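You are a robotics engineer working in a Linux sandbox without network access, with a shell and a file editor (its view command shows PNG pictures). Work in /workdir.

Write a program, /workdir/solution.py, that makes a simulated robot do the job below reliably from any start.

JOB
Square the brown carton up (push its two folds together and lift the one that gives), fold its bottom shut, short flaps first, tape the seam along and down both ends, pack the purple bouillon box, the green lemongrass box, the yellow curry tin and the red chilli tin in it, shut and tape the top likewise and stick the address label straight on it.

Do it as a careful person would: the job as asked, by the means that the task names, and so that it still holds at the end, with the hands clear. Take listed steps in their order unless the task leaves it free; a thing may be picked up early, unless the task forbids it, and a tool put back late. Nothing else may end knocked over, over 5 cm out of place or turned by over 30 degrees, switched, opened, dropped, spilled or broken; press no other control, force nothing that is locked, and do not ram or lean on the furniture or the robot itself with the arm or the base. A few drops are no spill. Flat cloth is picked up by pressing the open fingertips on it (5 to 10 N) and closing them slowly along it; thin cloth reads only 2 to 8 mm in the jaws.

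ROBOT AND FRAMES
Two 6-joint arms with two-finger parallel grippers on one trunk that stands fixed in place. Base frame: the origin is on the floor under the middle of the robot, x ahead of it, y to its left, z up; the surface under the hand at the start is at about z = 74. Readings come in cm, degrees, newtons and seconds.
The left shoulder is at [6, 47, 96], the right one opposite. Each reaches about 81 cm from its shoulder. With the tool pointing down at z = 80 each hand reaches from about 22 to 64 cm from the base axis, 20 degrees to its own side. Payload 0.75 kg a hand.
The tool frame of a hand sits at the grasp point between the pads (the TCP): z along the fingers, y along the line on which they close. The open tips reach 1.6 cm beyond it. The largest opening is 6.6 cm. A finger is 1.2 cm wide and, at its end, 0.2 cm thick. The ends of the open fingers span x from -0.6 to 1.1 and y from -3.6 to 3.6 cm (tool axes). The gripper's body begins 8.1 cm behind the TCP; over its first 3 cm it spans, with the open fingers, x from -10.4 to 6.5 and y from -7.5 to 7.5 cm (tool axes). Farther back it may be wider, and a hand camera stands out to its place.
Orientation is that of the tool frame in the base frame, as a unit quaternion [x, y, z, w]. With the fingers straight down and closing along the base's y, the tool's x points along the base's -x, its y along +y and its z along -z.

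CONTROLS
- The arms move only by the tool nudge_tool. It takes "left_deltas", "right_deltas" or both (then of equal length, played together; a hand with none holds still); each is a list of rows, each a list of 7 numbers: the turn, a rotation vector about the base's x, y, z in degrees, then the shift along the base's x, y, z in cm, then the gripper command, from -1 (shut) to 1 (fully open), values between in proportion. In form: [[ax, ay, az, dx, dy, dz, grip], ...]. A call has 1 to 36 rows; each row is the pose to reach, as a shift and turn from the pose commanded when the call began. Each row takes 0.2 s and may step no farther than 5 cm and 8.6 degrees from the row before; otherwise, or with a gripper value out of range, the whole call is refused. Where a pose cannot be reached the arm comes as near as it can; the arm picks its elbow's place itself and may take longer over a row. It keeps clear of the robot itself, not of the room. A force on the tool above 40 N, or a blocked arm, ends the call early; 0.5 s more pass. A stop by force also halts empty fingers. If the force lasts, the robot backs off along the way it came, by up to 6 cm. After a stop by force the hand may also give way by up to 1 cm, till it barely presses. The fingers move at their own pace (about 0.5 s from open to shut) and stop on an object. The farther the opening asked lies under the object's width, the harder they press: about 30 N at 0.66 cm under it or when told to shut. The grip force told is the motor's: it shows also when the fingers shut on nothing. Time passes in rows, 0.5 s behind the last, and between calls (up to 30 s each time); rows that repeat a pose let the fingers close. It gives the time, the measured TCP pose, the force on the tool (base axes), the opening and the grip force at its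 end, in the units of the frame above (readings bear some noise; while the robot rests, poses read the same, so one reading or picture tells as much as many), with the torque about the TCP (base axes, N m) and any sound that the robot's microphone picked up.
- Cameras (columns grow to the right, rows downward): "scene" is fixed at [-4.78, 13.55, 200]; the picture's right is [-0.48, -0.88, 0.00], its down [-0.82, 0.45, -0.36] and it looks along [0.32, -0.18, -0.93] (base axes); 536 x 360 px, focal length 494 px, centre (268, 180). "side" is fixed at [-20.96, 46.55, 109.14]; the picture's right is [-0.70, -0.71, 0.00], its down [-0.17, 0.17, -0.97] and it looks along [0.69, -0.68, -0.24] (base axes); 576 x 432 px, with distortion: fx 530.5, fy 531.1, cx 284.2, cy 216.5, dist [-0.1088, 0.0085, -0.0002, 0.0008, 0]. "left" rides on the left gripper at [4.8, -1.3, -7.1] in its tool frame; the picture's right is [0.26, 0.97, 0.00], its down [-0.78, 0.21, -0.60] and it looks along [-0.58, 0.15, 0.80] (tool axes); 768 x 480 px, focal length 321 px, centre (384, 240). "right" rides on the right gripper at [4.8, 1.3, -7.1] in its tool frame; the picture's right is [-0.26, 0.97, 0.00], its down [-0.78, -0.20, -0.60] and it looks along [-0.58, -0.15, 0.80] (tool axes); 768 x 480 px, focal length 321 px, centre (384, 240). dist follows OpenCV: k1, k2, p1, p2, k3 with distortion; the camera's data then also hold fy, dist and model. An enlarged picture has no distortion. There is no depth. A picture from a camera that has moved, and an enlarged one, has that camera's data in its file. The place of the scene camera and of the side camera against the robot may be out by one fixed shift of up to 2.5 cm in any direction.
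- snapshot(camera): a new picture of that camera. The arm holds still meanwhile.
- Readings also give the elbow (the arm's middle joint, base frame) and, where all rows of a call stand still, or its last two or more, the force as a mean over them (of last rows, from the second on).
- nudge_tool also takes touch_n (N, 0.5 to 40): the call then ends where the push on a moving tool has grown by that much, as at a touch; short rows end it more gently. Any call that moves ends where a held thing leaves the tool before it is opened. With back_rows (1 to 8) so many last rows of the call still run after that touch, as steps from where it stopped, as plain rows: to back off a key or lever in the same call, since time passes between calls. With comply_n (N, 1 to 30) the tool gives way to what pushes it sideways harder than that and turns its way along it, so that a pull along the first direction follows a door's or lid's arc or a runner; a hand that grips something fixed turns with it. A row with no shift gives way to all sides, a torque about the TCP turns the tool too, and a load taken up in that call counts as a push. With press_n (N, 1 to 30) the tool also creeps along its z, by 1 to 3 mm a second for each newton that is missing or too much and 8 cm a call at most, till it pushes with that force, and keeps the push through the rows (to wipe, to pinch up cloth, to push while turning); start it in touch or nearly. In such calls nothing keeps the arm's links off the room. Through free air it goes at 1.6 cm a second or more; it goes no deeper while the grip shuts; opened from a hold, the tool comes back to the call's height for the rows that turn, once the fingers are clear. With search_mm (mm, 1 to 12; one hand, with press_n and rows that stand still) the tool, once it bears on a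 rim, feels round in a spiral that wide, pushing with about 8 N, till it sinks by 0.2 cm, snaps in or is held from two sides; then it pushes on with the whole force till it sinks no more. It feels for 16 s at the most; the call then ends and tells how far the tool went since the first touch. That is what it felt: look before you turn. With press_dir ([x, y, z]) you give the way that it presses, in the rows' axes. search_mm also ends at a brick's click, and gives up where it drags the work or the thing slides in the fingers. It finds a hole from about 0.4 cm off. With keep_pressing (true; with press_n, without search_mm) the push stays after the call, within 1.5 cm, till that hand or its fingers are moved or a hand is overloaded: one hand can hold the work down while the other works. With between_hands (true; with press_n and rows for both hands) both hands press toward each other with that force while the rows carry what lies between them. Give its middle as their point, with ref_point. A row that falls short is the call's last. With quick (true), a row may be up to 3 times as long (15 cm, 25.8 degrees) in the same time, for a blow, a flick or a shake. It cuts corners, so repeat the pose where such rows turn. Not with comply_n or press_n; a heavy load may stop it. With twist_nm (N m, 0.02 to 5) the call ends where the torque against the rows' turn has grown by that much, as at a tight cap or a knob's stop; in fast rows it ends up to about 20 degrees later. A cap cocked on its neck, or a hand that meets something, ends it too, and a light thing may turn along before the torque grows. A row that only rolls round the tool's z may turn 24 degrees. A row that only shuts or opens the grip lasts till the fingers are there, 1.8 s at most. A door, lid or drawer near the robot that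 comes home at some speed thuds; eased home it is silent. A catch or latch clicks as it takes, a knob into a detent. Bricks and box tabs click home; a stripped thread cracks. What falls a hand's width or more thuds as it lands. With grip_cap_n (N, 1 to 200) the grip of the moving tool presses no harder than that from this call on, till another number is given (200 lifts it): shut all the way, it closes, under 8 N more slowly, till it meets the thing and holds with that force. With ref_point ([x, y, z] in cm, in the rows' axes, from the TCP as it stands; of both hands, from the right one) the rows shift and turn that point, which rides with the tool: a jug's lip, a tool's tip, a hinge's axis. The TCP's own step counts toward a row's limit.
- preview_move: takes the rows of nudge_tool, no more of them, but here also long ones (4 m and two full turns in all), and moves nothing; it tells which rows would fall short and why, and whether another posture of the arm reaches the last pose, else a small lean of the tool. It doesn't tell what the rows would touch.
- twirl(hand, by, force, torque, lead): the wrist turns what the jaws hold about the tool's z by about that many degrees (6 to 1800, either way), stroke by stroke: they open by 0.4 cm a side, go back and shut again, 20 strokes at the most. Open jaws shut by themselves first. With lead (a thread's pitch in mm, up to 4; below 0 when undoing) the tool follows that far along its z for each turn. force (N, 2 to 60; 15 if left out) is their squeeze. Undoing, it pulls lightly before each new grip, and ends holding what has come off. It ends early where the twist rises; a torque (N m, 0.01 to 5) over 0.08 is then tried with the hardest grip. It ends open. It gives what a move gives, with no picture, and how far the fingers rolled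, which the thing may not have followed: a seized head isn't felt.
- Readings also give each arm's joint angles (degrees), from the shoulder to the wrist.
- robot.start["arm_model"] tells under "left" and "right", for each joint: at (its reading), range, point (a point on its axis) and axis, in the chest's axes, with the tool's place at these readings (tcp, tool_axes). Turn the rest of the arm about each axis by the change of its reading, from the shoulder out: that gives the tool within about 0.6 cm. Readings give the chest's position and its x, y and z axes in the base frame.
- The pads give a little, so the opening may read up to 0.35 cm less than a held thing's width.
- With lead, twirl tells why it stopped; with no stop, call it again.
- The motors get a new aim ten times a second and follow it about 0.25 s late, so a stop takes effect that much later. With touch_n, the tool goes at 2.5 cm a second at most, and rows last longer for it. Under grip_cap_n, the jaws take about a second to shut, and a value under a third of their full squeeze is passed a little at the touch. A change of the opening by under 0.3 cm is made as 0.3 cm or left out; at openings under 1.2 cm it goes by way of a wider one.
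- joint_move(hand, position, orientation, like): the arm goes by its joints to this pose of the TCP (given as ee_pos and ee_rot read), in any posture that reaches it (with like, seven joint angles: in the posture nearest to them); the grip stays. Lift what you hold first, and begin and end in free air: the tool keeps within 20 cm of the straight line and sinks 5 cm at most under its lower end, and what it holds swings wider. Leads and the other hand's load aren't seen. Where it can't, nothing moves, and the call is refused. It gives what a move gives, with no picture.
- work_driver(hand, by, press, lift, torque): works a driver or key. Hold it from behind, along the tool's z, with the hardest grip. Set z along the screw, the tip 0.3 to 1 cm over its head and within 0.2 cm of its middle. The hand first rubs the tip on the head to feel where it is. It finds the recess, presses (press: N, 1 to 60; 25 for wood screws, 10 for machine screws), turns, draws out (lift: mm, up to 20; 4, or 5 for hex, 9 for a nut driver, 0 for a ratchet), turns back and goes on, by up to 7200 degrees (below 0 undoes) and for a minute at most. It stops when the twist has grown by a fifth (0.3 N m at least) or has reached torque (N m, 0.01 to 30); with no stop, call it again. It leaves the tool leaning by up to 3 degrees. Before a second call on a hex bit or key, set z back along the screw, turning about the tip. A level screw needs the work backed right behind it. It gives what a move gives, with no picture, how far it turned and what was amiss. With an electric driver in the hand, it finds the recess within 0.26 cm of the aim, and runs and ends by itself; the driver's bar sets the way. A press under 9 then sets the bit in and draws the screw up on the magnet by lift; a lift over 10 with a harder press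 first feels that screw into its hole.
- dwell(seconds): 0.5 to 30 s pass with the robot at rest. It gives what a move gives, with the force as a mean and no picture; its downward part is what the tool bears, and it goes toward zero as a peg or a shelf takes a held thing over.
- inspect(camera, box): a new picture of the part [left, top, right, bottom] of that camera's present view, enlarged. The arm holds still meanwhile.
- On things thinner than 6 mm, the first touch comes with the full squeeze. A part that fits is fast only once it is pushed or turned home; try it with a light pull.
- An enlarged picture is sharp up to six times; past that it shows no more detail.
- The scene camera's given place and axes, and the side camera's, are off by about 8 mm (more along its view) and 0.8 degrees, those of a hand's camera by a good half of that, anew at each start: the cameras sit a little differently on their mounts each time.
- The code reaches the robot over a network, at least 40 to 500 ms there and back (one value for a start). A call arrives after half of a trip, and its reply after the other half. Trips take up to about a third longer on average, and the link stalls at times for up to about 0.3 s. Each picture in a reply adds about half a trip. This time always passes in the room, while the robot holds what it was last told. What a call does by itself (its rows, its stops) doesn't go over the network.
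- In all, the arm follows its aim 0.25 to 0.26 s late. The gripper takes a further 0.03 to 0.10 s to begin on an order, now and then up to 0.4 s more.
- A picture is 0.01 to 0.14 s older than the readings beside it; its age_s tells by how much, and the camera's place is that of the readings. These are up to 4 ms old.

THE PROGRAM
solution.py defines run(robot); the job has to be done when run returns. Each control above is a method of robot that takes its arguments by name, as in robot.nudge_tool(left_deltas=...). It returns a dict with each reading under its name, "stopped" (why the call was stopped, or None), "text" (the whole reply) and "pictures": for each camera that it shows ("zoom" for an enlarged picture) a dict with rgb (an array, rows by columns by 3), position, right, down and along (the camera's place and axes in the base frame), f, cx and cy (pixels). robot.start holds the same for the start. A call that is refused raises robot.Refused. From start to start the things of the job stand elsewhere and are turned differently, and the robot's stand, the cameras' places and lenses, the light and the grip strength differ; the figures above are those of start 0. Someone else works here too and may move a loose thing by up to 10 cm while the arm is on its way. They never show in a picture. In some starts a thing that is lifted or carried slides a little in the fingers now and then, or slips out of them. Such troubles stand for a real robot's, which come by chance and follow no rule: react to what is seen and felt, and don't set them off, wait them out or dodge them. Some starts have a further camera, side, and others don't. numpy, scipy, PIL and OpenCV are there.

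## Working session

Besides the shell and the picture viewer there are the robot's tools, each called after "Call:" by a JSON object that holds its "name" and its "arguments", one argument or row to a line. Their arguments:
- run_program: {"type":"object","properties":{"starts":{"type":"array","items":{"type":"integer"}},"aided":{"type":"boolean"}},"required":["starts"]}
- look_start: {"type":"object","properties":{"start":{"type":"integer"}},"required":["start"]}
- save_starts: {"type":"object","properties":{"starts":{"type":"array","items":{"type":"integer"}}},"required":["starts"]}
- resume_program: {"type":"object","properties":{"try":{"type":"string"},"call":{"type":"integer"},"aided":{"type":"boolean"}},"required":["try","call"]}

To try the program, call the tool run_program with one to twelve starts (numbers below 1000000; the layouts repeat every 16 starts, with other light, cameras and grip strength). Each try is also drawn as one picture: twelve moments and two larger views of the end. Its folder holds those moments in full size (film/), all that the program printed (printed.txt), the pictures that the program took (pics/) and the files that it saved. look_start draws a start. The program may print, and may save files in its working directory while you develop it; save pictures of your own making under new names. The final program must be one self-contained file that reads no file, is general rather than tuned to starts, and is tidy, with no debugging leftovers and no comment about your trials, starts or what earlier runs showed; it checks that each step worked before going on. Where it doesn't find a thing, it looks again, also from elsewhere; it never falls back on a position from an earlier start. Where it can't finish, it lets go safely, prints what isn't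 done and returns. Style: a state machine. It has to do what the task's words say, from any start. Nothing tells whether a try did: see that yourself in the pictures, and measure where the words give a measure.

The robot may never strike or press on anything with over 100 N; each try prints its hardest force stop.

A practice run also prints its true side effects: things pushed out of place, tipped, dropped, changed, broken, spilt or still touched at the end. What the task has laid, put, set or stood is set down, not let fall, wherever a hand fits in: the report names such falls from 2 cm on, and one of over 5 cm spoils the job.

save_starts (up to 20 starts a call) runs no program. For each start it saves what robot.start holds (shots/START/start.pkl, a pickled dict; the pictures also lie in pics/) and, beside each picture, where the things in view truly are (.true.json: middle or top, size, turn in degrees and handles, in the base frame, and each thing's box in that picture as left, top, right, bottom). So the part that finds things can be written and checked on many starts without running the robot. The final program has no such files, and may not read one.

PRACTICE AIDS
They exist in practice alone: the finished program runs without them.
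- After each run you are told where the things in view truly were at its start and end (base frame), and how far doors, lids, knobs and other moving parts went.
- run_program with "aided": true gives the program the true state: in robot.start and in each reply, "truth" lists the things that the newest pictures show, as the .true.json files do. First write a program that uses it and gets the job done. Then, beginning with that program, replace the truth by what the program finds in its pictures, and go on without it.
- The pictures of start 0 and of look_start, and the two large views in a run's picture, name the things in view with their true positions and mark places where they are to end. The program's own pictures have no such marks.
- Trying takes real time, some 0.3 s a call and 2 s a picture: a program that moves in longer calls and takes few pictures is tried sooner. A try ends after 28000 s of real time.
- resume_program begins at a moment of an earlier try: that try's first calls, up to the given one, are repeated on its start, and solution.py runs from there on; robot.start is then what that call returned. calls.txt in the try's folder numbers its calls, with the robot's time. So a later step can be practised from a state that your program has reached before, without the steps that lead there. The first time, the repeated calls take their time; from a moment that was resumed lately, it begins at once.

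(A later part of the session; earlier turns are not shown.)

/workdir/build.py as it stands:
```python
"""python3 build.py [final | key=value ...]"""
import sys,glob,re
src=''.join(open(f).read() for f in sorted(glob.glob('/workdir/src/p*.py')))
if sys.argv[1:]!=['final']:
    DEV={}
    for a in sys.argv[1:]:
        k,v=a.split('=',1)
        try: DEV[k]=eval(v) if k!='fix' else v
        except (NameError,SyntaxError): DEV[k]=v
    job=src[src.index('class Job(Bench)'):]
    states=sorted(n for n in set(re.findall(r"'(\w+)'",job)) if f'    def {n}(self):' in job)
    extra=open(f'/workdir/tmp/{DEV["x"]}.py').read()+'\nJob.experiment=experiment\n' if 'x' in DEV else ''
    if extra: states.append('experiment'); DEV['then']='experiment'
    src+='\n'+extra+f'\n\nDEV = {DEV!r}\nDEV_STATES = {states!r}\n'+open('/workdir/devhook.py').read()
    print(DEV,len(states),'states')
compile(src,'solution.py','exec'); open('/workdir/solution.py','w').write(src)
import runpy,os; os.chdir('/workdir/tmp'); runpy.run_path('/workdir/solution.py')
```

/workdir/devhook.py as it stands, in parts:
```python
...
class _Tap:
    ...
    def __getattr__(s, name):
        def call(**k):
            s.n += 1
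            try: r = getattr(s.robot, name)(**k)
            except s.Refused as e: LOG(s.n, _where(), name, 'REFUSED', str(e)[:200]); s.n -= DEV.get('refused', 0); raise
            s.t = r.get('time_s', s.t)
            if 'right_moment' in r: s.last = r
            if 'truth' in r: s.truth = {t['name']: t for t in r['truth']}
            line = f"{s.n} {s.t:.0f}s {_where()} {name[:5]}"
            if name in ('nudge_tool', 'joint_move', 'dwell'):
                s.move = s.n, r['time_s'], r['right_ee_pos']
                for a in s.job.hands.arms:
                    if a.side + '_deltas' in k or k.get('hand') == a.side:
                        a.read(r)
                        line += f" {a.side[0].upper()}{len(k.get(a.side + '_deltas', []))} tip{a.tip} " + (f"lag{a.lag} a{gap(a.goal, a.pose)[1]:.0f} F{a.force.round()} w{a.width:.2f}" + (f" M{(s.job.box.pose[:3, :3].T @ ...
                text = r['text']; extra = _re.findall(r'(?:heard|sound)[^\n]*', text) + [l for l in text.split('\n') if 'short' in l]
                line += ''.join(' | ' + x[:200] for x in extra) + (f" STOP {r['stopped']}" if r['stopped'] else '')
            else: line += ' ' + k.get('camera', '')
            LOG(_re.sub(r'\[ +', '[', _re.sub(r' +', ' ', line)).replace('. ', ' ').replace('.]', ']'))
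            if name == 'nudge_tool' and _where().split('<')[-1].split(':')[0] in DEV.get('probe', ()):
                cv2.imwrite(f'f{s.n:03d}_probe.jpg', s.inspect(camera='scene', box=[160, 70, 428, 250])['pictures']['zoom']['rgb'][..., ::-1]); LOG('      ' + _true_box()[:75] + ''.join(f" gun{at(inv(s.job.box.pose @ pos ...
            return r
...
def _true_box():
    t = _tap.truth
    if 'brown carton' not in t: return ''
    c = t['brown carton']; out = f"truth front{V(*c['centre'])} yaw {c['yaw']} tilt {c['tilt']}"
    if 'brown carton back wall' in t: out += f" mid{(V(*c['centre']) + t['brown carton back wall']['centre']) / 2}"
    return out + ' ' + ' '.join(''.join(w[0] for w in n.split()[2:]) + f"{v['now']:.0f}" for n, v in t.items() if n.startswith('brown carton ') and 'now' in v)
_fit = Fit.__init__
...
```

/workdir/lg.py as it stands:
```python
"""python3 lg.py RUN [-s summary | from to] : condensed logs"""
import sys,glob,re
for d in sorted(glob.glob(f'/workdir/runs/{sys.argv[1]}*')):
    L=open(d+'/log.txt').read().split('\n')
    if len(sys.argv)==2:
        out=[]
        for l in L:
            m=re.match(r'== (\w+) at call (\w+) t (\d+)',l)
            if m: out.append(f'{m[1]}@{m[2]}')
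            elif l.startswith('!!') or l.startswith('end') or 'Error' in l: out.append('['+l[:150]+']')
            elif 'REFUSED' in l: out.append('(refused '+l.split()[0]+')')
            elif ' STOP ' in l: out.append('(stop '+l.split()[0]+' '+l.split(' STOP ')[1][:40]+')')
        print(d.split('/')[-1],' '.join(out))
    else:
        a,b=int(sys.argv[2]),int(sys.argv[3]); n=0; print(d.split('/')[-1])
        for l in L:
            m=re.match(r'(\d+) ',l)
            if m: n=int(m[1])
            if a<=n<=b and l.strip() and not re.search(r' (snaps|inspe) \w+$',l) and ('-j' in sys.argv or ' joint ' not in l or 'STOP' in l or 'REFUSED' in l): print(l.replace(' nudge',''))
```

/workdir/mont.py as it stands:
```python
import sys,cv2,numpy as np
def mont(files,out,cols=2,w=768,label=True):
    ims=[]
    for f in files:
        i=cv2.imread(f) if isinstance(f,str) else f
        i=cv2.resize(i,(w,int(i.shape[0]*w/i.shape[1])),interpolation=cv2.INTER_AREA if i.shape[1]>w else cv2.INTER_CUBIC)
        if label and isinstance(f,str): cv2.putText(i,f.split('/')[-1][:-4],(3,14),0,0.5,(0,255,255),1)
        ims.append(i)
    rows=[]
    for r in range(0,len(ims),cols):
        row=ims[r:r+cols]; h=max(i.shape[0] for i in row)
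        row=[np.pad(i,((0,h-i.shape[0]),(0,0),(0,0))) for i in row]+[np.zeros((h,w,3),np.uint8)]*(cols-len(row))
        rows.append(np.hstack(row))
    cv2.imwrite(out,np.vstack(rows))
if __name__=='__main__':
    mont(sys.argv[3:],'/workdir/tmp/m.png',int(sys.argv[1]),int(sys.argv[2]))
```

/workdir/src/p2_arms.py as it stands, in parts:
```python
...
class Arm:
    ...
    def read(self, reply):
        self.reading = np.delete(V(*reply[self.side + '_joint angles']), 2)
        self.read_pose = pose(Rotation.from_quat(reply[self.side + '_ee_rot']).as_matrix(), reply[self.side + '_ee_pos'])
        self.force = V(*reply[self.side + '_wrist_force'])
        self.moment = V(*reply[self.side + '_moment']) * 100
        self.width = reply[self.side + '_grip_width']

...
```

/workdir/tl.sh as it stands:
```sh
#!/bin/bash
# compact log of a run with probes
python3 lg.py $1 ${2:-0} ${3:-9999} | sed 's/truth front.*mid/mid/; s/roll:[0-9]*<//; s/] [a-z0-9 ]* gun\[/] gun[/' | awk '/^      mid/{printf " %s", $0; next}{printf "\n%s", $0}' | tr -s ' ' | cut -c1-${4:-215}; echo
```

Call:
{"name": "resume_program", "arguments": {
  "try": "086_start17",
  "call": 245,
  "aided": true
}}

```text
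start 17: the program ran to its end; ended at 452 s after 82 calls; force stops 0; side effects: none; picture: runs/087_start17/film.png
truly, at the start (base frame, cm): brown carton middle [32.6, -17.5, 74.2], turned -98.0 degrees; purple bouillon box middle [30.4, 2.6, 75.6], turned 13.0 degrees; brown carton inside top [28.1, -16.8, 81.8], turned -98.0 degrees; green lemongrass box middle [33.7, 12.2, 75.7], turned -3.0 degrees; yellow curry tin middle [43.0, 2.7, 75.9], turned -91.0 degrees; red chilli tin middle [45.0, 14.2, 75.8], turned 139.0 degrees; address label middle [57.8, 9.5, 81.5], turned -85.0 degrees; blue toothpick holder middle [26.2, 28.5, 76.9], turned -90.0 degrees; black pepper shaker middle [33.4, 31.5, 76.8], turned -90.0 degrees; brown carton left wall middle [33.0, -14.0, 74.8], turned to 2.0 degrees (shut 90.0, open 0.0); brown carton left bottom flap middle [24.6, -12.8, 74.8], turned to 0.0 degrees (shut 90.0, open 0.0); brown carton left top flap middle [41.4, -15.1, 74.8], turned to 0.0 degrees (shut 90.0, open 0.0); brown carton front bottom flap middle [23.7, -16.2, 74.2], turned to 0.0 degrees (shut 90.0, open 0.0); brown carton front top flap middle [41.4, -18.7, 74.2], turned to 0.0 degrees (shut 90.0, open 0.0); brown carton back wall middle [30.5, -32.3, 75.1], turned to 178.0 degrees (shut 90.0, open 0.0); small sherry glass middle [26.2, 35.5, 76.8], turned -90.0 degrees
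truly, at the end (base frame, cm): brown carton middle [47.3, -16.5, 79.2], turned -122.0 degrees; purple bouillon box middle [29.6, 3.5, 75.6], turned 15.0 degrees; brown carton inside top [40.9, -12.4, 74.8], turned -122.0 degrees; green lemongrass box middle [33.7, 12.2, 75.7], turned -3.0 degrees; yellow curry tin middle [44.4, 4.6, 75.9], turned -91.0 degrees; red chilli tin middle [45.0, 14.2, 75.8], turned 139.0 degrees; address label middle [57.8, 9.5, 81.5], turned -85.0 degrees; brown carton right top flap middle [34.7, -22.2, 87.7], turned to -0.0 degrees (shut 90.0, open 0.0); brown carton left top flap middle [46.7, -3.2, 87.7], turned to -1.1 degrees (shut 90.0, open 0.0); brown carton back top flap middle [34.1, -8.9, 88.1], turned to 0.8 degrees (shut 90.0, open 0.0); brown carton front top flap middle [47.3, -16.5, 88.1], turned to 0.1 degrees (shut 90.0, open 0.0); brown carton right wall middle [34.7, -22.2, 79.2], turned to 87.4 degrees (shut 90.0, open 0.0); brown carton left wall middle [46.6, -3.2, 79.2], turned to 87.4 degrees (shut 90.0, open 0.0); brown carton back wall middle [34.0, -8.9, 79.2], turned to 92.6 degrees (shut 90.0, open 0.0); brown carton right bottom flap middle [36.6, -18.9, 74.8], turned to 93.7 degrees (shut 90.0, open 0.0); brown carton left bottom flap middle [44.7, -6.6, 74.6], turned to 90.7 degrees (shut 90.0, open 0.0)
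truly, parts that move: brown carton left wall turns from 90 (shut) to 0 (open) degrees: 2 at the start, 2 to 87.5 on the way, 87.4 at the end; brown carton left bottom flap turns from 90 (shut) to 0 (open) degrees: 0 at the start, 0 to 90.9 on the way, 90.7 at the end; brown carton left top flap turns from 90 (shut) to 0 (open) degrees: 0 at the start, -1.2 to 0 on the way, -1.1 at the end; brown carton front bottom flap turns from 90 (shut) to 0 (open) degrees: 0 at the start, 0 to 90.4 on the way, 90.3 at the end; brown carton front top flap turns from 90 (shut) to 0 (open) degrees: 0 at the start, 0 to 3 on the way, 0.1 at the end; brown carton back wall turns from 90 (shut) to 0 (open) degrees: 178 at the start, 92.5 to 178 on the way, 92.6 at the end; brown carton back bottom flap turns from 90 (shut) to 0 (open) degrees: 90.3 at the start, 90.3 to 90.4 on the way, 90.4 at the end; brown carton right bottom flap turns from 90 (shut) to 0 (open) degrees: 93.7 at the start, 93.7 to 93.8 on the way, 93.7 at the end
```

```bash
cd /workdir && ./tl.sh 087_start17 | grep -v "lay_gun"; python3 mont.py 3 520 runs/087_start17/f*_cov.jpg
```

```text
087_start17
resumed /workdir/runs/086_start17/job_325.4_tape.pkl [ 0.1 -0.1 -0. ]
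== tape at call 245 t 0 cpu 0
246 327s tape:1649 L3 tip[36.9 -12.9 92.3] lag[-0.4 0.8 -4.7] a5 F[-2 4 25] w4.49 mid[ 40.9 -15.4 86.6] gun[24. 0.4 15.5]
248 329s tape:1650 R10 tip[62.1 -32.2 103.2] lag[-0.1 0.4 0.9] a1 F[-15 1 -7] w2.16 M[6 -25 -18] mid[ 40.9 -15.4 86.6] gun[26.4 0.2 6. ]
250 331s tape:1651 R3 tip[60.8 -31.2 101.5] lag[-0 0.3 1.5] a2 F[18 -0 -2] w2.16 M[-15 -7 12] mid[ 40.9 -15.4 86.6] gun[24.6 0. 4.2]
252 333s tape:1651 R7 tip[59.6 -30.6 102.1] lag[-1.4 3.5 1.5] a5 F[22 -5 -3] w2.32 M[-20 -169 -4] | heard: rip mid[ 41. -15.3 86.6] gun[23.6 -0. 4.7]
 felt 9.873832380321401 push 8.5 lag [-3.3 1.8 1.5]
254 335s tape:1652 R7 tip[59.6 -30.5 105.9] lag[-1.3 3.4 1.2] a5 F[-7 -6 -8] w2.32 M[5 -141 -13] | heard: rip mid[ 41. -15.3 86.6] gun[23.6 0.1 8.4]
256 342s tape:1653 R30 tip[49.7 -21.5 113.8] lag[0 -0 0.9] a2 F[11 4 1] w2.19 M[-6 23 5] | heard: rip mid[ 40.9 -15. 86.6] gun[13.2 0.4 16.8]
258 347s tape:1654 R22 tip[43 -16.3 112.7] lag[-0.1 0.5 -1.1] a2 F[5 2 9] w2.16 M[-35 6 3] | heard: rip, rip mid[ 40.9 -15. 86.6] gun[ 4.8 0.1 15.8]
260 350s tape:1657 L13 tip[37.4 -4.7 98.4] lag[-0.1 -0.1 0.1] a1 F[4 -10 -1] w6.58 mid[ 40.9 -15. 86.6] gun[ 4.8 0.1 15.8]
264 357s tape:1660 L13 tip[41.3 -7.5 89.1] lag[0.3 0.7 -2.9] a3 F[-5 8 21] w6.60 | heard: rip mid[ 40.8 -15.4 86.6] gun[ 4.6 0.1 15.7]
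266 363s tape:1661 R27 tip[33.5 -8 113.8] lag[0 0.1 0.6] a1 F[-3 -6 -9] w2.16 M[24 9 2] | heard: rip, rip, rip mid[ 40.6 -15.6 86.6] gun[-7.7 -0.1 16.9]
268 367s tape:1662 R14 tip[19.6 3.5 104 ] lag[0.1 0.3 0.7] a1 F[-0 1 -1] w2.16 M[-11 39 -21] mid[ 40.6 -15.6 86.6] gun[-22.8 -0.3 11. ]
270 370s tape:1663 R11 tip[19.6 3.7 103.4] lag[0.1 0.1 0.7] a1 F[2 -9 -5] w2.23 M[17 40 23] | heard: rip mid[ 41.2 -15.6 86.6] gun[-23.1 -0.2 10. ]
272 371s tape:1664 R3 tip[19.5 3.6 102.1] lag[0.1 0.2 0.6] a1 F[0 -0 0] w2.23 M[4 25 -10] mid[ 41.2 -15.6 86.6] gun[-23. -0.3 8.7]
274 374s tape:1664 R7 tip[21 2.7 101.7] lag[2.8 -0.8 1.1] a4 F[-8 14 -5] w2.32 M[-28 122 -40] | heard: rip mid[ 41.4 -15.5 86.6] gun[-21.4 0. 8.4]
 felt 7.688280219563954 push 8.5 lag [2.6 1.2 1.1]
276 375s tape:1664 R2 tip[21.1 2.7 101.8] lag[3 -0.9 1.4] a5 F[-8 15 -6] w2.35 M[-22 149 -16] mid[ 41.4 -15.5 86.6] gun[-21.2 0. 8.4]
 felt 9.76135438277235 push 9.5 lag [2.9 1.2 1.4]
278 377s tape:1665 R6 tip[21.3 2.8 100.2] lag[2.9 -1 0.4] a5 F[-7 7 2] w2.37 M[-7 105 -18] | heard: rip mid[ 41.6 -15.4 86.6] gun[-21.3 0.2 6.8]
280 379s tape:1667 R9 tip[25 -0.4 102.7] lag[0.7 -0.2 0.8] a2 F[-1 12 -4] w2.35 M[21 34 -10] | heard: snap mid[ 41.6 -15.4 86.6] gun[-17.1 -0. 7.8]
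282 381s tape:1670 R8 tip[21.4 2.1 110 ] lag[0.2 0 0.9] a2 F[1 -9 -7] w2.35 M[8 47 13] mid[ 41.6 -15.4 86.6] gun[-21.5 -0.6 14.9]
284 383s tape:1671 L6 tip[45.1 -2.6 96.3] lag[-0.1 -0.2 0.2] a0 F[4 -3 -4] w6.58 mid[ 41.4 -15.1 86.6] gun[-21.5 -0.5 14.9]
== return_gun at call 284 t 383 cpu 1
 fit 295_001 red share 0.67 n 91 x[47.1 -54.4 -2.3] sd 0.05 | tin [45.0, 14.2, 75.8] 139.0 t0
== check_tape at call 293 t 411 cpu 1
 fit 296_002 card share 0.93 n 297 x[40.9 -15.5 -39.6 87.2 95.8 84.7 92.5 90.3 4. -2.3 -2.4 -0.4] sd 0.03
 truth front[36.3 -20.8 86.6] yaw -40.0 tilt 90 
 coverage 1.0
298 413s check_tape:1706 L1 tip[32.8 69 104.7] lag[0.1 0.1 0 ] a0 F[2 1 -3] w6.58 R1 tip[32.3 -69.3 104.3] lag[0 0 0] a0 F[2 -3 -0] w6.58 M[5 -18 -1]
 coverage 1.0
 coverage 1.0
== turn_over at call 306 t 425 cpu 1
 fit 307_003 card share 0.92 n 290 x[40.9 -15.5 -39.5 87.2 96.2 83.2 91.4 90.3 3.5 -2.3 -2.4 -0.4] sd 0.04
 truth front[36.3 -20.8 86.6] yaw -40.0 tilt 90 
308 426s turn_over:1752 L1 tip[32.8 69 104.8] lag[0.1 0.1 -0 ] a0 F[3 4 1] w6.58 R1 tip[32.3 -69.3 104.6] lag[0.1 0 -0.1] a0 F[3 -3 1] w6.58
 truth front[ 36.3 -20.8 86.6] yaw -40.0 tilt 90 
 fit 315_004 card share 0.91 n 526 x[41. -15.6 -39.6 88.3 97.7 84.1 85.7 90.3 2.3 2.2 0.3 -1.1] sd 0.03 mid[41.4 -15.1 86.6] lw87 rw87 lbf91 rbf94 bw93 fbf90 ltf-1 bbf90 rtf-0
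316 433s turn_over:1757 L5 tip[36.4 -1.2 85.5] lag[0.1 -0.1 -0 ] a0 F[-3 6 3] w6.58 R5 tip[45.4 -30.3 85.5] lag[0.1 0.2 0 ] a0 F[1 -0 2] w6.58 mid[ 41.4 -15.1 86.6] lw8
318 435s turn_over:1757 L7 tip[38.3 -6.2 85.5] lag[-0.8 -0.7 0 ] a1 F[-9 18 7] w6.60 R7 tip[45.8 -26.9 85.4] lag[-1.2 2.6 0.1] a3 F[11 -10 -2] w6.60 mid[ 42.5 -16.3 86.6] lw8
320 438s turn_over:1757 L12 tip[43.2 2.2 96.7] lag[-1.2 -1.2 0.3] a2 F[-6 9 3] w6.60 R12 tip[45.3 -18.6 96.7] lag[-1.2 1.6 0.2] a3 F[1 -8 3] w6.60 mid[44.7 -8. 98.1] lw87 r
322 445s turn_over:1757 L31 tip[43.9 2.4 96.5] lag[-1.4 -1.3 0.4] a2 F[-1 6 3] w6.60 R31 tip[44.4 -18.4 96.6] lag[-0.8 1.4 0.4] a2 F[2 -6 -5] w6.60 mid[44.6 -7.8 95.2] rw87 
324 449s turn_over:1757 L14 tip[41.5 -2.4 80.5] lag[-1.5 -1.2 -0.1] a2 F[-4 12 8] w6.60 R14 tip[40.6 -23.5 80.3] lag[-0.5 1.1 0.1] a1 F[-4 -7 6] w6.60 mid[ 41.5 -12.6 79.2] rw
326 452s turn_over:1757 L11 tip[38.4 4.5 88.7] lag[-0.2 0 -0.3] a0 F[5 -6 -4] w6.58 R11 tip[41.9 -30.5 88.3] lag[-0.1 0 0 ] a0 F[1 0 -4] w6.58 mid[ 40.6 -12.7 79.2] rt
== open_top at call 326 t 452 cpu 2
stopped
end t 452 cpu 2
```

View /workdir/tmp/m.png

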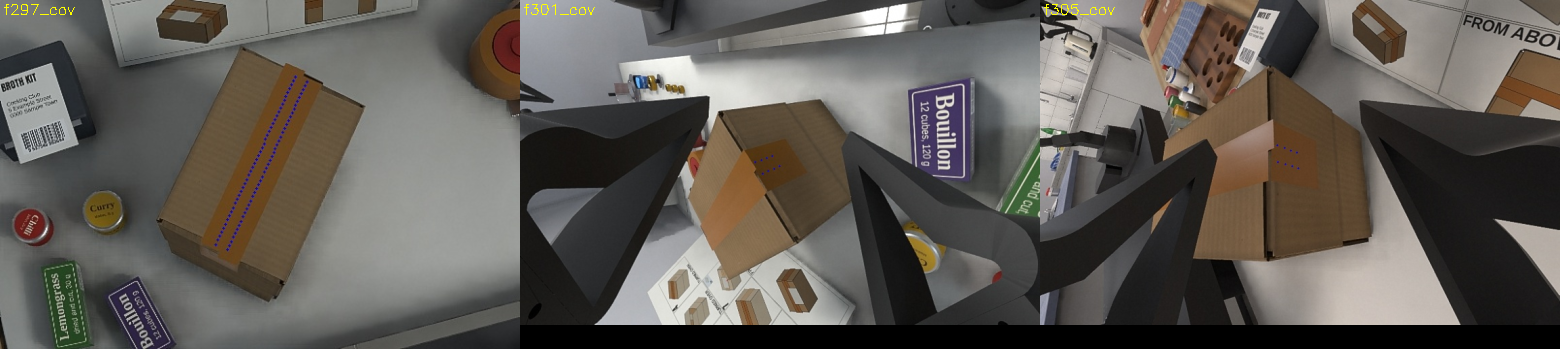

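```bash
cd /workdir; python3 lg.py 087_start17 307 330 | grep -A1 "^3[12]" | grep truth | cut -c1-150
```

```text
      truth front[ 36.3 -20.8  86.6] yaw -40.0 tilt 90 mid[ 41.4 -15.1  86.6] lw8
      truth front[ 37.5 -22.1  86.6] yaw -39.0 tilt 90 mid[ 42.5 -16.3  86.6] lw8
      truth front[ 38.4 -12.4  98.2] yaw -53.0 tilt 91 mid[44.7 -8.  98.1] lw87 r
      truth front[ 51.4 -11.4  95.2] yaw -120.0 tilt 89 mid[44.6 -7.8 95.2] rw87 
      truth front[ 48.  -16.7  79.2] yaw -125.0 tilt 90 mid[ 41.5 -12.6  79.2] rw
      truth front[ 47.3 -16.5  79.2] yaw -122.0 tilt 90 mid[ 40.6 -12.7  79.2] rt
```

```bash
cd /workdir && python3 - <<'EOF'
s=open('devhook.py').read()
s=s.replace('''' '.join(''.join(w[0] for w in n.split()[2:]) + f"{v['now']:.0f}" for n, v in t.items() if n.startswith('brown carton ') and 'now' in v)''',
'''' '.join(n.split()[2][0] + f"{v['now']:.0f}" for n, v in sorted(t.items()) if n.startswith('brown carton ') and 'now' in v and ('top' if _tap.job.box and _tap.job.box.upright else 'bottom') in n) + ''.join(f" sq{v['now']:.0f}" for n, v in t.items() if n == 'brown carton left wall')''')
s=s.replace("_true_box()[:75]","_true_box()")
open('devhook.py','w').write(s)
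EOF
python3 build.py src=087_start17 call=326 state=open_top troubles=0 "probe=('open_top',)"
```

```text
{'src': '087_start17', 'call': 326, 'state': 'open_top', 'troubles': 0, 'probe': ('open_top',)} 18 states
```

Call:
{"name": "resume_program", "arguments": {
  "try": "087_start17",
  "call": 326,
  "aided": true
}}

```text
start 17: the program ran to its end; ended at 727 s after 247 calls; force stops 1, the hardest at 53 N; side effects: kit chilli is still touched; picture: runs/088_start17/film.png
truly, at the start (base frame, cm): brown carton middle [32.6, -17.5, 74.2], turned -98.0 degrees; purple bouillon box middle [30.4, 2.6, 75.6], turned 13.0 degrees; brown carton inside top [28.1, -16.8, 81.8], turned -98.0 degrees; green lemongrass box middle [33.7, 12.2, 75.7], turned -3.0 degrees; yellow curry tin middle [43.0, 2.7, 75.9], turned -91.0 degrees; red chilli tin middle [45.0, 14.2, 75.8], turned 139.0 degrees; address label middle [57.8, 9.5, 81.5], turned -85.0 degrees; blue toothpick holder middle [26.2, 28.5, 76.9], turned -90.0 degrees; black pepper shaker middle [33.4, 31.5, 76.8], turned -90.0 degrees; brown carton left wall middle [33.0, -14.0, 74.8], turned to 2.0 degrees (shut 90.0, open 0.0); brown carton left bottom flap middle [24.6, -12.8, 74.8], turned to 0.0 degrees (shut 90.0, open 0.0); brown carton left top flap middle [41.4, -15.1, 74.8], turned to 0.0 degrees (shut 90.0, open 0.0); brown carton front bottom flap middle [23.7, -16.2, 74.2], turned to 0.0 degrees (shut 90.0, open 0.0); brown carton front top flap middle [41.4, -18.7, 74.2], turned to 0.0 degrees (shut 90.0, open 0.0); brown carton back wall middle [30.5, -32.3, 75.1], turned to 178.0 degrees (shut 90.0, open 0.0); small sherry glass middle [26.2, 35.5, 76.8], turned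 -90.0 degrees
truly, at the end (base frame, cm): brown carton middle [46.4, -8.7, 79.2], turned -47.0 degrees; purple bouillon box middle [44.0, -11.4, 76.3], turned 131.0 degrees; brown carton inside top [40.8, -14.0, 74.8], turned -47.0 degrees; green lemongrass box middle [38.7, -17.1, 76.4], turned 133.0 degrees; yellow curry tin middle [43.3, -12.3, 79.8], turned -96.0 degrees; red chilli tin middle [37.6, 16.5, 86.8], turned 145.0 degrees; address label middle [57.8, 9.5, 81.5], turned -85.0 degrees; black pepper shaker middle [33.4, 31.5, 76.8], turned -90.0 degrees; blue toothpick holder middle [26.2, 28.5, 76.9], turned -90.0 degrees; brown carton left top flap middle [33.3, -6.0, 87.7], turned to -1.5 degrees (shut 90.0, open 0.0); brown carton left wall middle [33.4, -6.0, 79.2], turned to 87.4 degrees (shut 90.0, open 0.0); brown carton front top flap middle [47.6, -7.6, 87.8], turned to -24.7 degrees (shut 90.0, open 0.0); small sherry glass middle [26.2, 35.5, 76.8], turned -90.0 degrees; white salt shaker middle [33.4, 39.0, 76.8], turned -90.0 degrees; label feeder middle [60.4, 9.7, 77.7], turned -85.0 degrees; brown carton left bottom flap middle [36.1, -8.7, 74.6], turned to 89.9 degrees (shut 90.0, open 0.0)
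truly, parts that move: brown carton left wall turns from 90 (shut) to 0 (open) degrees: 2 at the start, 2 to 87.5 on the way, 87.4 at the end; brown carton left bottom flap turns from 90 (shut) to 0 (open) degrees: 0 at the start, 0 to 90.9 on the way, 89.9 at the end; brown carton left top flap turns from 90 (shut) to 0 (open) degrees: 0 at the start, -1.8 to 0 on the way, -1.5 at the end; brown carton front bottom flap turns from 90 (shut) to 0 (open) degrees: 0 at the start, 0 to 90.4 on the way, 90.2 at the end; brown carton front top flap turns from 90 (shut) to 0 (open) degrees: 0 at the start, -53.4 to 0.9 on the way, -24.7 at the end; brown carton back wall turns from 90 (shut) to 0 (open) degrees: 178 at the start, 92.5 to 178 on the way, 92.6 at the end; brown carton back bottom flap turns from 90 (shut) to 0 (open) degrees: 90.3 at the start, 90.3 to 90.4 on the way, 90.3 at the end; brown carton right bottom flap turns from 90 (shut) to 0 (open) degrees: 93.7 at the start, 89.9 to 93.8 on the way, 90 at the end
pack stopped (right hand): the force on the tool passed its limit at 53 N (the readings are from after the stop); the commanded pose is now the measured one
```

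```bash
cd /workdir && ./tl.sh 088_start17 | head -90
```

```text
088_start17
resumed /workdir/runs/087_start17/job_451.8_open_top.pkl [-0. -0. -0.]
== open_top at call 326 t 0 cpu 0
 fit 329_001 card share 0.99 n 214 x[40.4 -13.1 -122. 92.5 0. -0.6 1.3 0.1 90. 90. 90. 90. ] sd 0.08
 truth front[47.4 -16.5 79.2] yaw -122.0 tilt 90 
330 458s pinch_flap:1455<open_top:1768 R1 tip[32.3 -69.3 104.4] lag[0.1 -0.1 0 ] a0 F[1 -2 -2] w4.97
 truth front[ 47.4 -16.5 79.2] yaw -122.0 tilt 90 
 fit 334_002 card share 0.87 n 247 x[40.5 -13. -122.2 92.8 1.3 -1.4 1.6 1. 90. 90. 90. 90. ] sd 0.12 mid[40.8 -12.7 79.2] b0 f0 l-1 r-0 sq87
335 462s pinch_flap:1458<open_top:1768 R4 tip[32.2 -11.9 89.7] lag[0.1 0.1 -0.1] a1 F[-1 1 3] w4.97 mid[ 40.8 -12.7 79.2] b0 f0 l-1 r-0
337 464s pinch_flap:1459<open_top:1768 R2 tip[32.3 -11.9 89.6] lag[0.1 0.1 0.1] a0 F[-2 0 5] w0.25 mid[ 40.9 -12.8 79.2] b1 f0 l-1 r-0
339 467s centre_box:1471<open_top:1768 R13 tip[37 -22.2 89.7] lag[-0.1 0.1 -0 ] a1 F[-7 -3 1] w0.23 mid[ 40.6 -14.3 79.3] b1 f0 l-1 r-0
341 468s centre_box:1473<open_top:1768 R2 tip[37.1 -22.3 89.6] lag[-0.2 0.2 0.1] a0 F[-6 -3 1] w3.04 mid[ 40.6 -14.3 79.2] b1 f0 l-1 r-0
343 470s centre_box:1474<open_top:1768 R4 tip[37.3 -22.2 96.1] lag[-0.3 0.1 0.2] a0 F[1 1 -5] w3.04 mid[ 40.6 -14.3 79.2] b1 f0 l-1 r-0 sq87
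 fit 346_003 card share 0.80 n 263 x[40.3 -14.6 -47.9 92.7 3.9 0.8 2.6 1.2 90. 90. 90. 90. ] sd 0.05 mid[40.6 -14.3 79.2] b1 f0 l-1 r-0 sq87
347 471s pinch_flap:1455<open_top:1769 R1 tip[37.3 -22.2 96.2] lag[-0.3 0.1 0.1] a0 F[4 2 -4] w5.04 mid[ 40.6 -14.3 79.2] b1 f0 l-1 r-0 sq87
 fit 352_004 card share 0.88 n 357 x[40.4 -14.5 -47.4 92.4 1.6 0.8 3.8 -0.5 90. 90. 90. 90. ] sd 0.04 mid[40.6 -14.3 79.2] b1 f0 l-1 r-0 sq87
353 476s pinch_flap:1458<open_top:1769 R5 tip[37.1 -22 89.6] lag[0.1 -0 0.1] a0 F[1 1 3] w5.04 mid[ 40.6 -14.3 79.2] b1 f0 l-1 r-0 sq87
355 477s pinch_flap:1459<open_top:1769 R2 tip[37 -22 89.5] lag[0.2 0 0.2] a1 F[4 4 6] w0.23 mid[ 40.7 -14.2 79.2] b2 f0 l-1 r-0 sq87
357 478s pinch_flap:1455<open_top:1770 L1 tip[32.9 69.1 104.8] lag[0.2 0 -0 ] a0 F[-1 0 -3] w4.99 mid[ 40.7 -14.2 79.2] b2 f0 l-1 r-0 sq87
 fit 362_005 card share 0.88 n 175 x[40.2 -14.6 -47.7 93.2 2. 0.2 0.9 -0.5 90. 90. 90. 90. ] sd 0.09 mid[40.7 -14.2 79.2] b2 f0 l-1 r-0 sq87
363 484s pinch_flap:1458<open_top:1770 L4 tip[42.1 -5.3 89.5] lag[0.1 -0.2 0.1] a1 F[2 -1 3] w4.99 mid[ 40.7 -14.2 79.2] b2 f0 l-1 r-0 sq87
365 485s pinch_flap:1459<open_top:1770 L2 tip[42.1 -5.3 89.5] lag[0 -0.1 0.2] a1 F[-2 -0 5] w0.23 mid[ 40.7 -14.2 79.2] b2 f1 l-1 r-0 sq87
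367 490s open_top:1774 L19 tip[45.7 -2.5 87.5] lag[1.4 1.5 -0.3] a2 F[-6 -2 3] w0.25 R19 tip[33.6 -24.8 87.4] lag[0.1 -0.3 -0.1] a1 F[2 3 4] w0.25 mid[ 40.7 -14.3 79.2] b-53 f-53 l-1 r-0 sq87
369 492s open_top:1775 L6 tip[43.7 -4 89.2] lag[0.3 0.2 -0.1] a1 F[1 -2 -1] w0.23 R6 tip[35.1 -23.8 89.3] lag[0.1 0.1 -0.1] a1 F[-3 -3 1] w0.25 mid[ 40.8 -14.7 79.4] b-25 f-25 l-1 r-0 sq87
371 493s open_top:1776 L2 tip[43.9 -3.9 89.4] lag[0.1 0.1 -0.2] a0 F[3 -3 -3] w4.05 R2 tip[35.2 -23.9 89.1] lag[0 0.2 -0 ] a0 F[-2 -2 0] w4.05 mid[ 40.8 -14.7 79.2] b-25 f-25 l-1 r-0 sq87
373 494s open_top:1777 L4 tip[46.3 -1.8 95.7] lag[-0.1 -0 -0 ] a0 F[2 -2 -5] w4.05 R4 tip[32.9 -26 95.8] lag[0.2 0.3 -0.1] a0 F[1 -0 -5] w4.05 mid[ 40.8 -14.7 79.2] b-25 f-25 l-1 r-0 sq87
 fit 378_006 card share 0.95 n 264 x[40.3 -15. -46.9 92.4 -24.8 0.3 -24.2 -0.2 90. 90. 90. 90. ] sd 0.06
 truth front[46.1 -9.2 79.2] yaw -47.0 tilt 90 
== pack at call 377 t 500 cpu 2
 fit 379_007 card share 0.98 n 276 x[40.3 -15.1 -46.9 92.5 -24.7 0.2 -24.2 -0.1 90. 90. 90. 89.9] sd 0.06
 truth front[46.1 -9.2 79.2] yaw -47.0 tilt 90 
 fit 382_008 purple share 1.00 n 77 x[29.2 3.2 14.9] sd 0.05 | box [29.6, 3.5, 75.6] 15.0 t0
 fit 383_009 green share 0.66 n 53 x[33.3 11.8 177.4] sd 0.06 | box [33.7, 12.2, 75.7] -3.0 t0 | pot [26.2, 52.2, 75.8] -90.0 t0
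 fit 384_010 yellow share 0.83 n 50 x[44. 4.3 -0. ] sd 0.07 | tin [44.4, 4.6, 75.9] -91.0 t0
 fit 385_011 red share 0.92 n 55 x[44.7 13.9 -0. ] sd 0.07 | tin [45.0, 14.2, 75.8] 139.0 t0
386 503s take:1117<pack:1810 R1 tip[32.1 -69.3 104 ] lag[0 0 -0.1] a0 F[4 -2 1] w6.60
390 510s take:1119<pack:1810 R2 tip[27.2 2.4 79.1] lag[0.1 0.3 0.1] a1 F[0 2 3] w6.60
 fit 391_012 purple share 1.00 n 85 x[29.5 3.3 14.9] sd 0.05 | box [29.6, 3.5, 75.6] 15.0 t0
392 511s take:1122<pack:1810 R2 tip[27.7 2.5 77.4] lag[-0.1 0.3 0.1] a1 F[-5 -8 2] w6.60
393 512s take:1123<pack:1810 R2 tip[27.4 3 77.5] lag[0.2 -0.1 0.1] a0 F[-4 -10 1] w6.60
394 514s take:1124<pack:1810 R4 tip[27.4 3.1 74.7] lag[0.1 -0.1 0.1] a0 F[1 0 2] w6.60
395 516s take:1125<pack:1810 R4 tip[27.3 2.9 74.4] lag[0.2 0.1 0.4] a0 F[1 3 3] w4.90
396 517s take:1132<pack:1810 R4 tip[27.3 2.9 79.9] lag[0.2 0 0.9] a1 F[0 1 -5] w4.90
 fit 400_013 card share 0.72 n 205 x[40.5 -14.9 -46.7 92.3 -26.9 0.2 -21.6 0.6 90. 90. 90. 89.9] sd 0.09 mid[40.8 -14.7 79.2] b-25 f-25 l-1 r-0 sq87
401 522s pack:1823 R2 tip[41.8 -16.1 94.5] lag[0.1 -0.2 -0.3] a0 F[1 2 -5] w4.90
402 523s pack:1824 R2 tip[41.9 -16.5 94.2] lag[0.1 -0 -0.2] a0 F[7 7 0] w4.90
403 526s pack:1826 R7 tip[41.9 -16.6 83 ] lag[0 0.2 0.2] a0 F[1 0 1] w4.90
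404 528s pack:1827 R9 tip[44.2 -14.4 75.8] lag[0 0.1 -0 ] a0 F[-2 -1 6] w4.92
405 529s release:1141<pack:1830 R2 tip[44.1 -14.4 75.5] lag[0 0.1 0.2] a0 F[0 2 2] w6.00
406 532s pack:1831 R12 tip[42 -16.5 94.2] lag[-0 0.1 -0.3] a0 F[1 0 -4] w6.00
 fit 409_014 purple share 0.91 n 51 x[43. -12.6 132.2] sd 0.06 | box [43.0, -12.6, 76.3] 132.0 t0
== pack at call 408 t 534 cpu 3
 fit 411_015 card share 0.98 n 276 x[40.3 -15. -46.9 92.4 -24.8 0.2 -24.1 0. 90. 90. 90. 89.9] sd 0.06
 truth front[46.1 -9.2 79.2] yaw -47.0 tilt 90 
 fit 414_016 green share 0.66 n 53 x[33.3 11.8 177.3] sd 0.06 | box [33.7, 12.2, 75.7] -3.0 t0 | pot [26.2, 52.2, 75.8] -90.0 t0
 fit 415_017 yellow share 0.85 n 51 x[44. 4.3 -0. ] sd 0.07 | tin [44.4, 4.6, 75.9] -91.0 t0
 fit 416_018 red share 0.92 n 55 x[44.7 13.9 0. ] sd 0.07 | tin [45.0, 14.2, 75.8] 139.0 t0
417 542s take:1117<pack:1807 L1 tip[32.8 69.1 104.9] lag[0.2 0.1 -0.1] a0 F[-1 -2 -3] w6.14
419 546s take:1119<pack:1807 L2 tip[33.4 11.8 79.5] lag[-0.1 0.1 -0.1] a0 F[-4 5 2] w6.14
 fit 420_019 green share 1.00 n 77 x[33.2 11.9 177.5] sd 0.08 | box [33.7, 12.2, 75.7] -3.0 t0
421 547s take:1122<pack:1807 L2 tip[33.1 12.2 77.8] lag[0 -0.3 -0.1] a0 F[1 0 4] w6.14
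422 548s take:1123<pack:1807 L2 tip[33.3 11.7 77.6] lag[-0.1 -0 0 ] a0 F[-3 5 2] w6.14
423 549s take:1124<pack:1807 L4 tip[33.1 11.9 74.6] lag[0.1 -0.2 0.2] a1 F[-1 0 2] w6.14
424 552s take:1125<pack:1807 L4 tip[33.1 11.8 74.5] lag[0.1 -0.2 0.3] a1 F[1 -1 4] w4.26
425 553s take:1132<pack:1807 L4 tip[33.2 11.6 80.8] lag[-0 0.1 0 ] a0 F[1 -1 -6] w4.26
428 558s set_down:1148<pack:1807 L6 tip[33.7 10.8 74.7] lag[0.1 -0.3 0.2] a1 F[-1 -1 2] w4.26
429 559s release:1141<pack:1807 L2 tip[33.7 10.8 74.6] lag[0.1 -0.3 0.3] a1 F[0 -0 3] w5.36
430 560s set_down:1152<pack:1807 L4 tip[34 10.5 82.2] lag[-0.2 -0 -0.3] a0 F[1 -0 -5] w5.36
== pack at call 431 t 563 cpu 6
 fit 432_020 card share 0.98 n 277 x[40.3 -15. -46.9 92.5 -24.7 0.2 -24.2 -0. 90. 90. 90. 89.9] sd 0.06
 truth front[46.1 -9.2 79.2] yaw -47.0 tilt 90 
 fit 435_021 green share 0.95 n 76 x[33.7 10.4 74.6] sd 0.06 | box [33.9, 10.8, 75.7] -105.0 t0 | pot [26.2, 52.2, 75.8] -90.0 t0
 fit 436_022 yellow share 0.86 n 51 x[44. 4.3 0. ] sd 0.07 | tin [44.4, 4.6, 75.9] -91.0 t0
 fit 437_023 red share 0.90 n 54 x[44.7 13.9 0. ] sd 0.07 | tin [45.0, 14.2, 75.8] 139.0 t0
438 565s take:1117<pack:1810 R1 tip[32.1 -69.3 104.4] lag[0.2 -0.1 0 ] a0 F[1 -0 -2] w6.00
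442 572s take:1119<pack:1810 R2 tip[33.7 10.3 79.5] lag[-0 0.1 -0.1] a0 F[-1 -2 2] w6.00
 fit 443_024 green share 0.99 n 72 x[33.8 10.2 74.5] sd 0.10 | box [33.9, 10.8, 75.7] -105.0 t0
444 573s take:1122<pack:1810 R2 tip[33.8 9.8 76.9] lag[-0 0.4 0.8] a1 F[-2 -2 2] w6.00
445 574s take:1123<pack:1810 R2 tip[34 10.4 78.1] lag[-0.2 0.1 0.2] a0 F[-6 -14 2] w6.00
446 575s take:1124<pack:1810 R4 tip[33.9 10.2 75.4] lag[-0.1 0.3 0.2] a1 F[0 1 2] w6.00
447 578s take:1125<pack:1810 R4 tip[33.7 10 74.9] lag[0.1 0.5 0.6] a1 F[-6 -12 2] w4.28
448 579s take:1132<pack:1810 R4 tip[33.9 10.2 81.1] lag[-0.1 0.2 0.4] a0 F[1 3 -5] w4.28
 fit 452_025 card share 0.81 n 281 x[40.4 -14.9 -46.8 92.3 -26.1 0.4 -22.6 0.2 90. 90. 90. 89.9] sd 0.05 mid[40.8 -14.7 79.2] b-25 f-25 l-1 r-0 sq87
453 584s pack:1823 R2 tip[40.4 -15 94.5] lag[0 0.1 -0.1] a0 F[2 2 -4] w4.28
454 586s pack:1826 R7 tip[40.4 -15 83.4] lag[0 0.1 0.1] a1 F[1 0 3] w4.28
455 589s pack:1827 R9 tip[38.3 -17.1 76.8] lag[-0.1 0.2 -0.7] a0 F[-7 -7 16] w4.23
456 590s release:1141<pack:1830 R2 tip[38.2 -17.2 76.2] lag[0 0.2 -0.1] a0 F[1 2 4] w5.43
457 593s pack:1831 R12 tip[40.5 -14.9 94.3] lag[-0.1 0.1 0 ] a0 F[0 0 -4] w5.43
 fit 460_026 green share 0.92 n 47 x[38.2 -17.6 133.8] sd 0.07 | box [38.7, -17.2, 76.4] 133.0 t0
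```

```bash
cd /workdir; ./tl.sh 088_start17 | tail -n +91 | grep -v "fit.*\(green\|yellow\|red\) share\|^ truth\|take:11\(17\|19\|22\|23\)" | cut -c1-190; grep -n "joint" runs/088_start17/log.txt | tail -4 | cut -c1-250
```

```text
== pack at call 459 t 596 cpu 9
 fit 462_027 card share 0.96 n 275 x[40.5 -14.7 -46.8 92.5 -26.2 0.2 -24.3 -0.3 90. 90. 90. 89.9] sd 0.06
474 608s take:1124<pack:1807 L4 tip[43.8 4.7 75.2] lag[0.1 -0.1 0.2] a0 F[-2 2 3] w6.55
475 610s take:1125<pack:1807 L4 tip[43.8 4.7 75 ] lag[0.1 -0.2 0.4] a1 F[-2 2 3] w4.99
476 612s take:1132<pack:1807 L4 tip[43.9 4.6 81.1] lag[0 -0 0.2] a0 F[2 -1 -5] w4.99
479 617s set_down:1148<pack:1807 L6 tip[38.2 6.1 75.2] lag[0.1 -0.1 0.1] a1 F[-0 1 3] w4.85
480 618s release:1141<pack:1807 L2 tip[38.2 6 75.2] lag[0 0 0.1] a0 F[1 -2 2] w6.16
481 620s set_down:1152<pack:1807 L4 tip[38.3 5.7 82.6] lag[-0.1 0.2 -0.3] a1 F[0 -0 -5] w6.16
== pack at call 483 t 624 cpu 10
 fit 484_031 card share 0.98 n 269 x[40.5 -14.6 -46.9 92.5 -26.5 0.3 -24.1 -0.2 90. 90. 90. 89.9] sd 0.06
496 634s take:1124<pack:1807 L4 tip[39.3 6.1 75.3] lag[-0.2 -0.1 -0.1] a0 F[1 -0 2] w6.55
497 636s take:1125<pack:1807 L4 tip[39.2 6.1 75.3] lag[-0.2 -0.1 0 ] a0 F[2 -0 6] w5.01
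498 638s take:1132<pack:1807 L4 tip[39.3 5.8 81.3] lag[-0.3 0.2 -0.1] a0 F[2 -1 -6] w5.01
501 642s set_down:1148<pack:1807 L6 tip[38.1 6.2 75.3] lag[0.1 -0.2 0 ] a0 F[1 0 4] w5.01
502 644s release:1141<pack:1807 L2 tip[38.1 6.2 75.3] lag[0.1 -0.2 0 ] a1 F[-4 5 1] w6.21
503 645s set_down:1152<pack:1807 L4 tip[38.3 6 82.3] lag[-0 -0 -0] a0 F[1 -1 -4] w6.21
== pack at call 505 t 649 cpu 11
 fit 506_035 card share 0.97 n 269 x[40.5 -14.6 -46.8 92.4 -26.4 0.3 -24.1 -0.3 90. 90. 90. 89.9] sd 0.06
521 669s take:1124<pack:1810 R4 tip[37.9 5.8 75.6] lag[0 0.1 -0.2] a0 F[-4 -9 2] w6.60
522 671s take:1125<pack:1810 R4 tip[38.1 5.9 75.6] lag[-0.1 0 -0.2] a0 F[1 4 2] w5.08
523 673s take:1132<pack:1810 R4 tip[38 5.9 81.4] lag[0 0.1 -0 ] a0 F[4 10 -4] w5.08
 fit 527_039 card share 0.80 n 322 x[40.6 -14.5 -46.7 92.1 -27.8 0.4 -22.5 0.4 90. 90. 90. 89.9] sd 0.05 mid[41. -14.3 79.2] b-26 f-25 l-1 r-0 sq87
528 677s pack:1823 R2 tip[40.8 -14.6 95 ] lag[-0.1 -0.1 -0.2] a1 F[1 2 -5] w5.08
529 678s pack:1824 R2 tip[40.7 -14.8 94.8] lag[0 0.1 -0.1] a0 F[4 8 -2] w5.08
530 680s pack:1826 R5 tip[40.8 -14.8 87.1] lag[-0 0.1 -0 ] a0 F[1 2 3] w5.08
531 682s pack:1827 R9 tip[42.9 -12.7 79.8] lag[-0 0 -0.2] a0 F[-2 -2 7] w5.08
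532 683s release:1141<pack:1830 R2 tip[42.9 -12.8 79.5] lag[-0 0.1 0.1] a1 F[-2 -2 3] w6.19
533 686s pack:1831 R10 tip[40.9 -14.6 94.8] lag[-0.1 -0 -0.1] a0 F[1 2 -5] w6.19
== pack at call 535 t 689 cpu 15
 fit 538_041 card share 0.99 n 288 x[40.5 -14.6 -47.1 92.4 -26.3 0.3 -24.2 -0.4 90. 90. 90. 89.8] sd 0.06
548 700s take:1124<pack:1807 L4 tip[45 14.1 75.2] lag[-0.1 -0 -0.1] a0 F[1 -1 2] w6.21
549 702s take:1125<pack:1807 L4 tip[45 14.2 75 ] lag[-0 -0.1 0.1] a0 F[-3 3 4] w4.44
550 704s take:1132<pack:1807 L4 tip[45 14 81.2] lag[-0.1 0.1 -0.1] a1 F[1 -0 -4] w4.44
552 706s set_down:1148<pack:1807 L5 tip[41.4 12 75.1] lag[-0.1 -0 0 ] a0 F[0 -1 2] w4.44
553 707s release:1141<pack:1807 L2 tip[41.4 12 75 ] lag[-0.1 -0 0.1] a0 F[-2 1 2] w5.63
554 709s set_down:1152<pack:1807 L4 tip[41.5 11.7 82.1] lag[-0.2 0.2 0 ] a0 F[2 -1 -5] w5.63
== pack at call 555 t 711 cpu 16
 fit 556_044 card share 0.97 n 270 x[40.5 -14.6 -47.1 92.4 -26.2 0.3 -24.2 -0.6 90. 90. 90. 89.8] sd 0.06
567 721s take:1124<pack:1810 R4 tip[41.3 11.7 75.2] lag[0 0.2 -0.1] a0 F[-3 -5 3] w6.19
568 723s take:1125<pack:1810 R4 tip[41.4 11.9 75.3] lag[-0.1 -0 -0.2] a0 F[-6 -11 4] w4.44
569 724s take:1132<pack:1810 R4 tip[41.4 11.7 80.8] lag[-0 0.2 0.3] a0 F[6 10 -4] w4.44
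570 726s pack:1819 joint R0 tip[36.1 16.6 85.6] q[63 57 42 10 47 -7] STOP stopped (right hand): the force on the tool passed its limit at 53 N (the readings are from after the stop); the com
 pack:1819 goto:379 travel:372 swing:367
!! pack stopped (right hand): the force on the tool passed its limit at 53 N (the readings are from after the stop); the commanded pose is now the measured one
stopped
end t 726 cpu 17

323:561 715s take:1118<pack:1810 joint R0 tip[55.4 -8.9 103.1] q[33 29 60 18 56 2]
324:562 716s take:1118<pack:1810 joint R0 tip[48.6 13.7 108.1] q[53 43 42 15 30 -17]
325:563 718s take:1118<pack:1810 joint R0 tip[40.6 12.1 80.4] q[59 59 46 1 46 -2]
333:570 726s pack:1819 joint R0 tip[36.1 16.6 85.6] q[63 57 42 10 47 -7] STOP stopped (right hand): the force on the tool passed its limit at 53 N (the readings are from after the stop); the commanded pose is now the measured one
```

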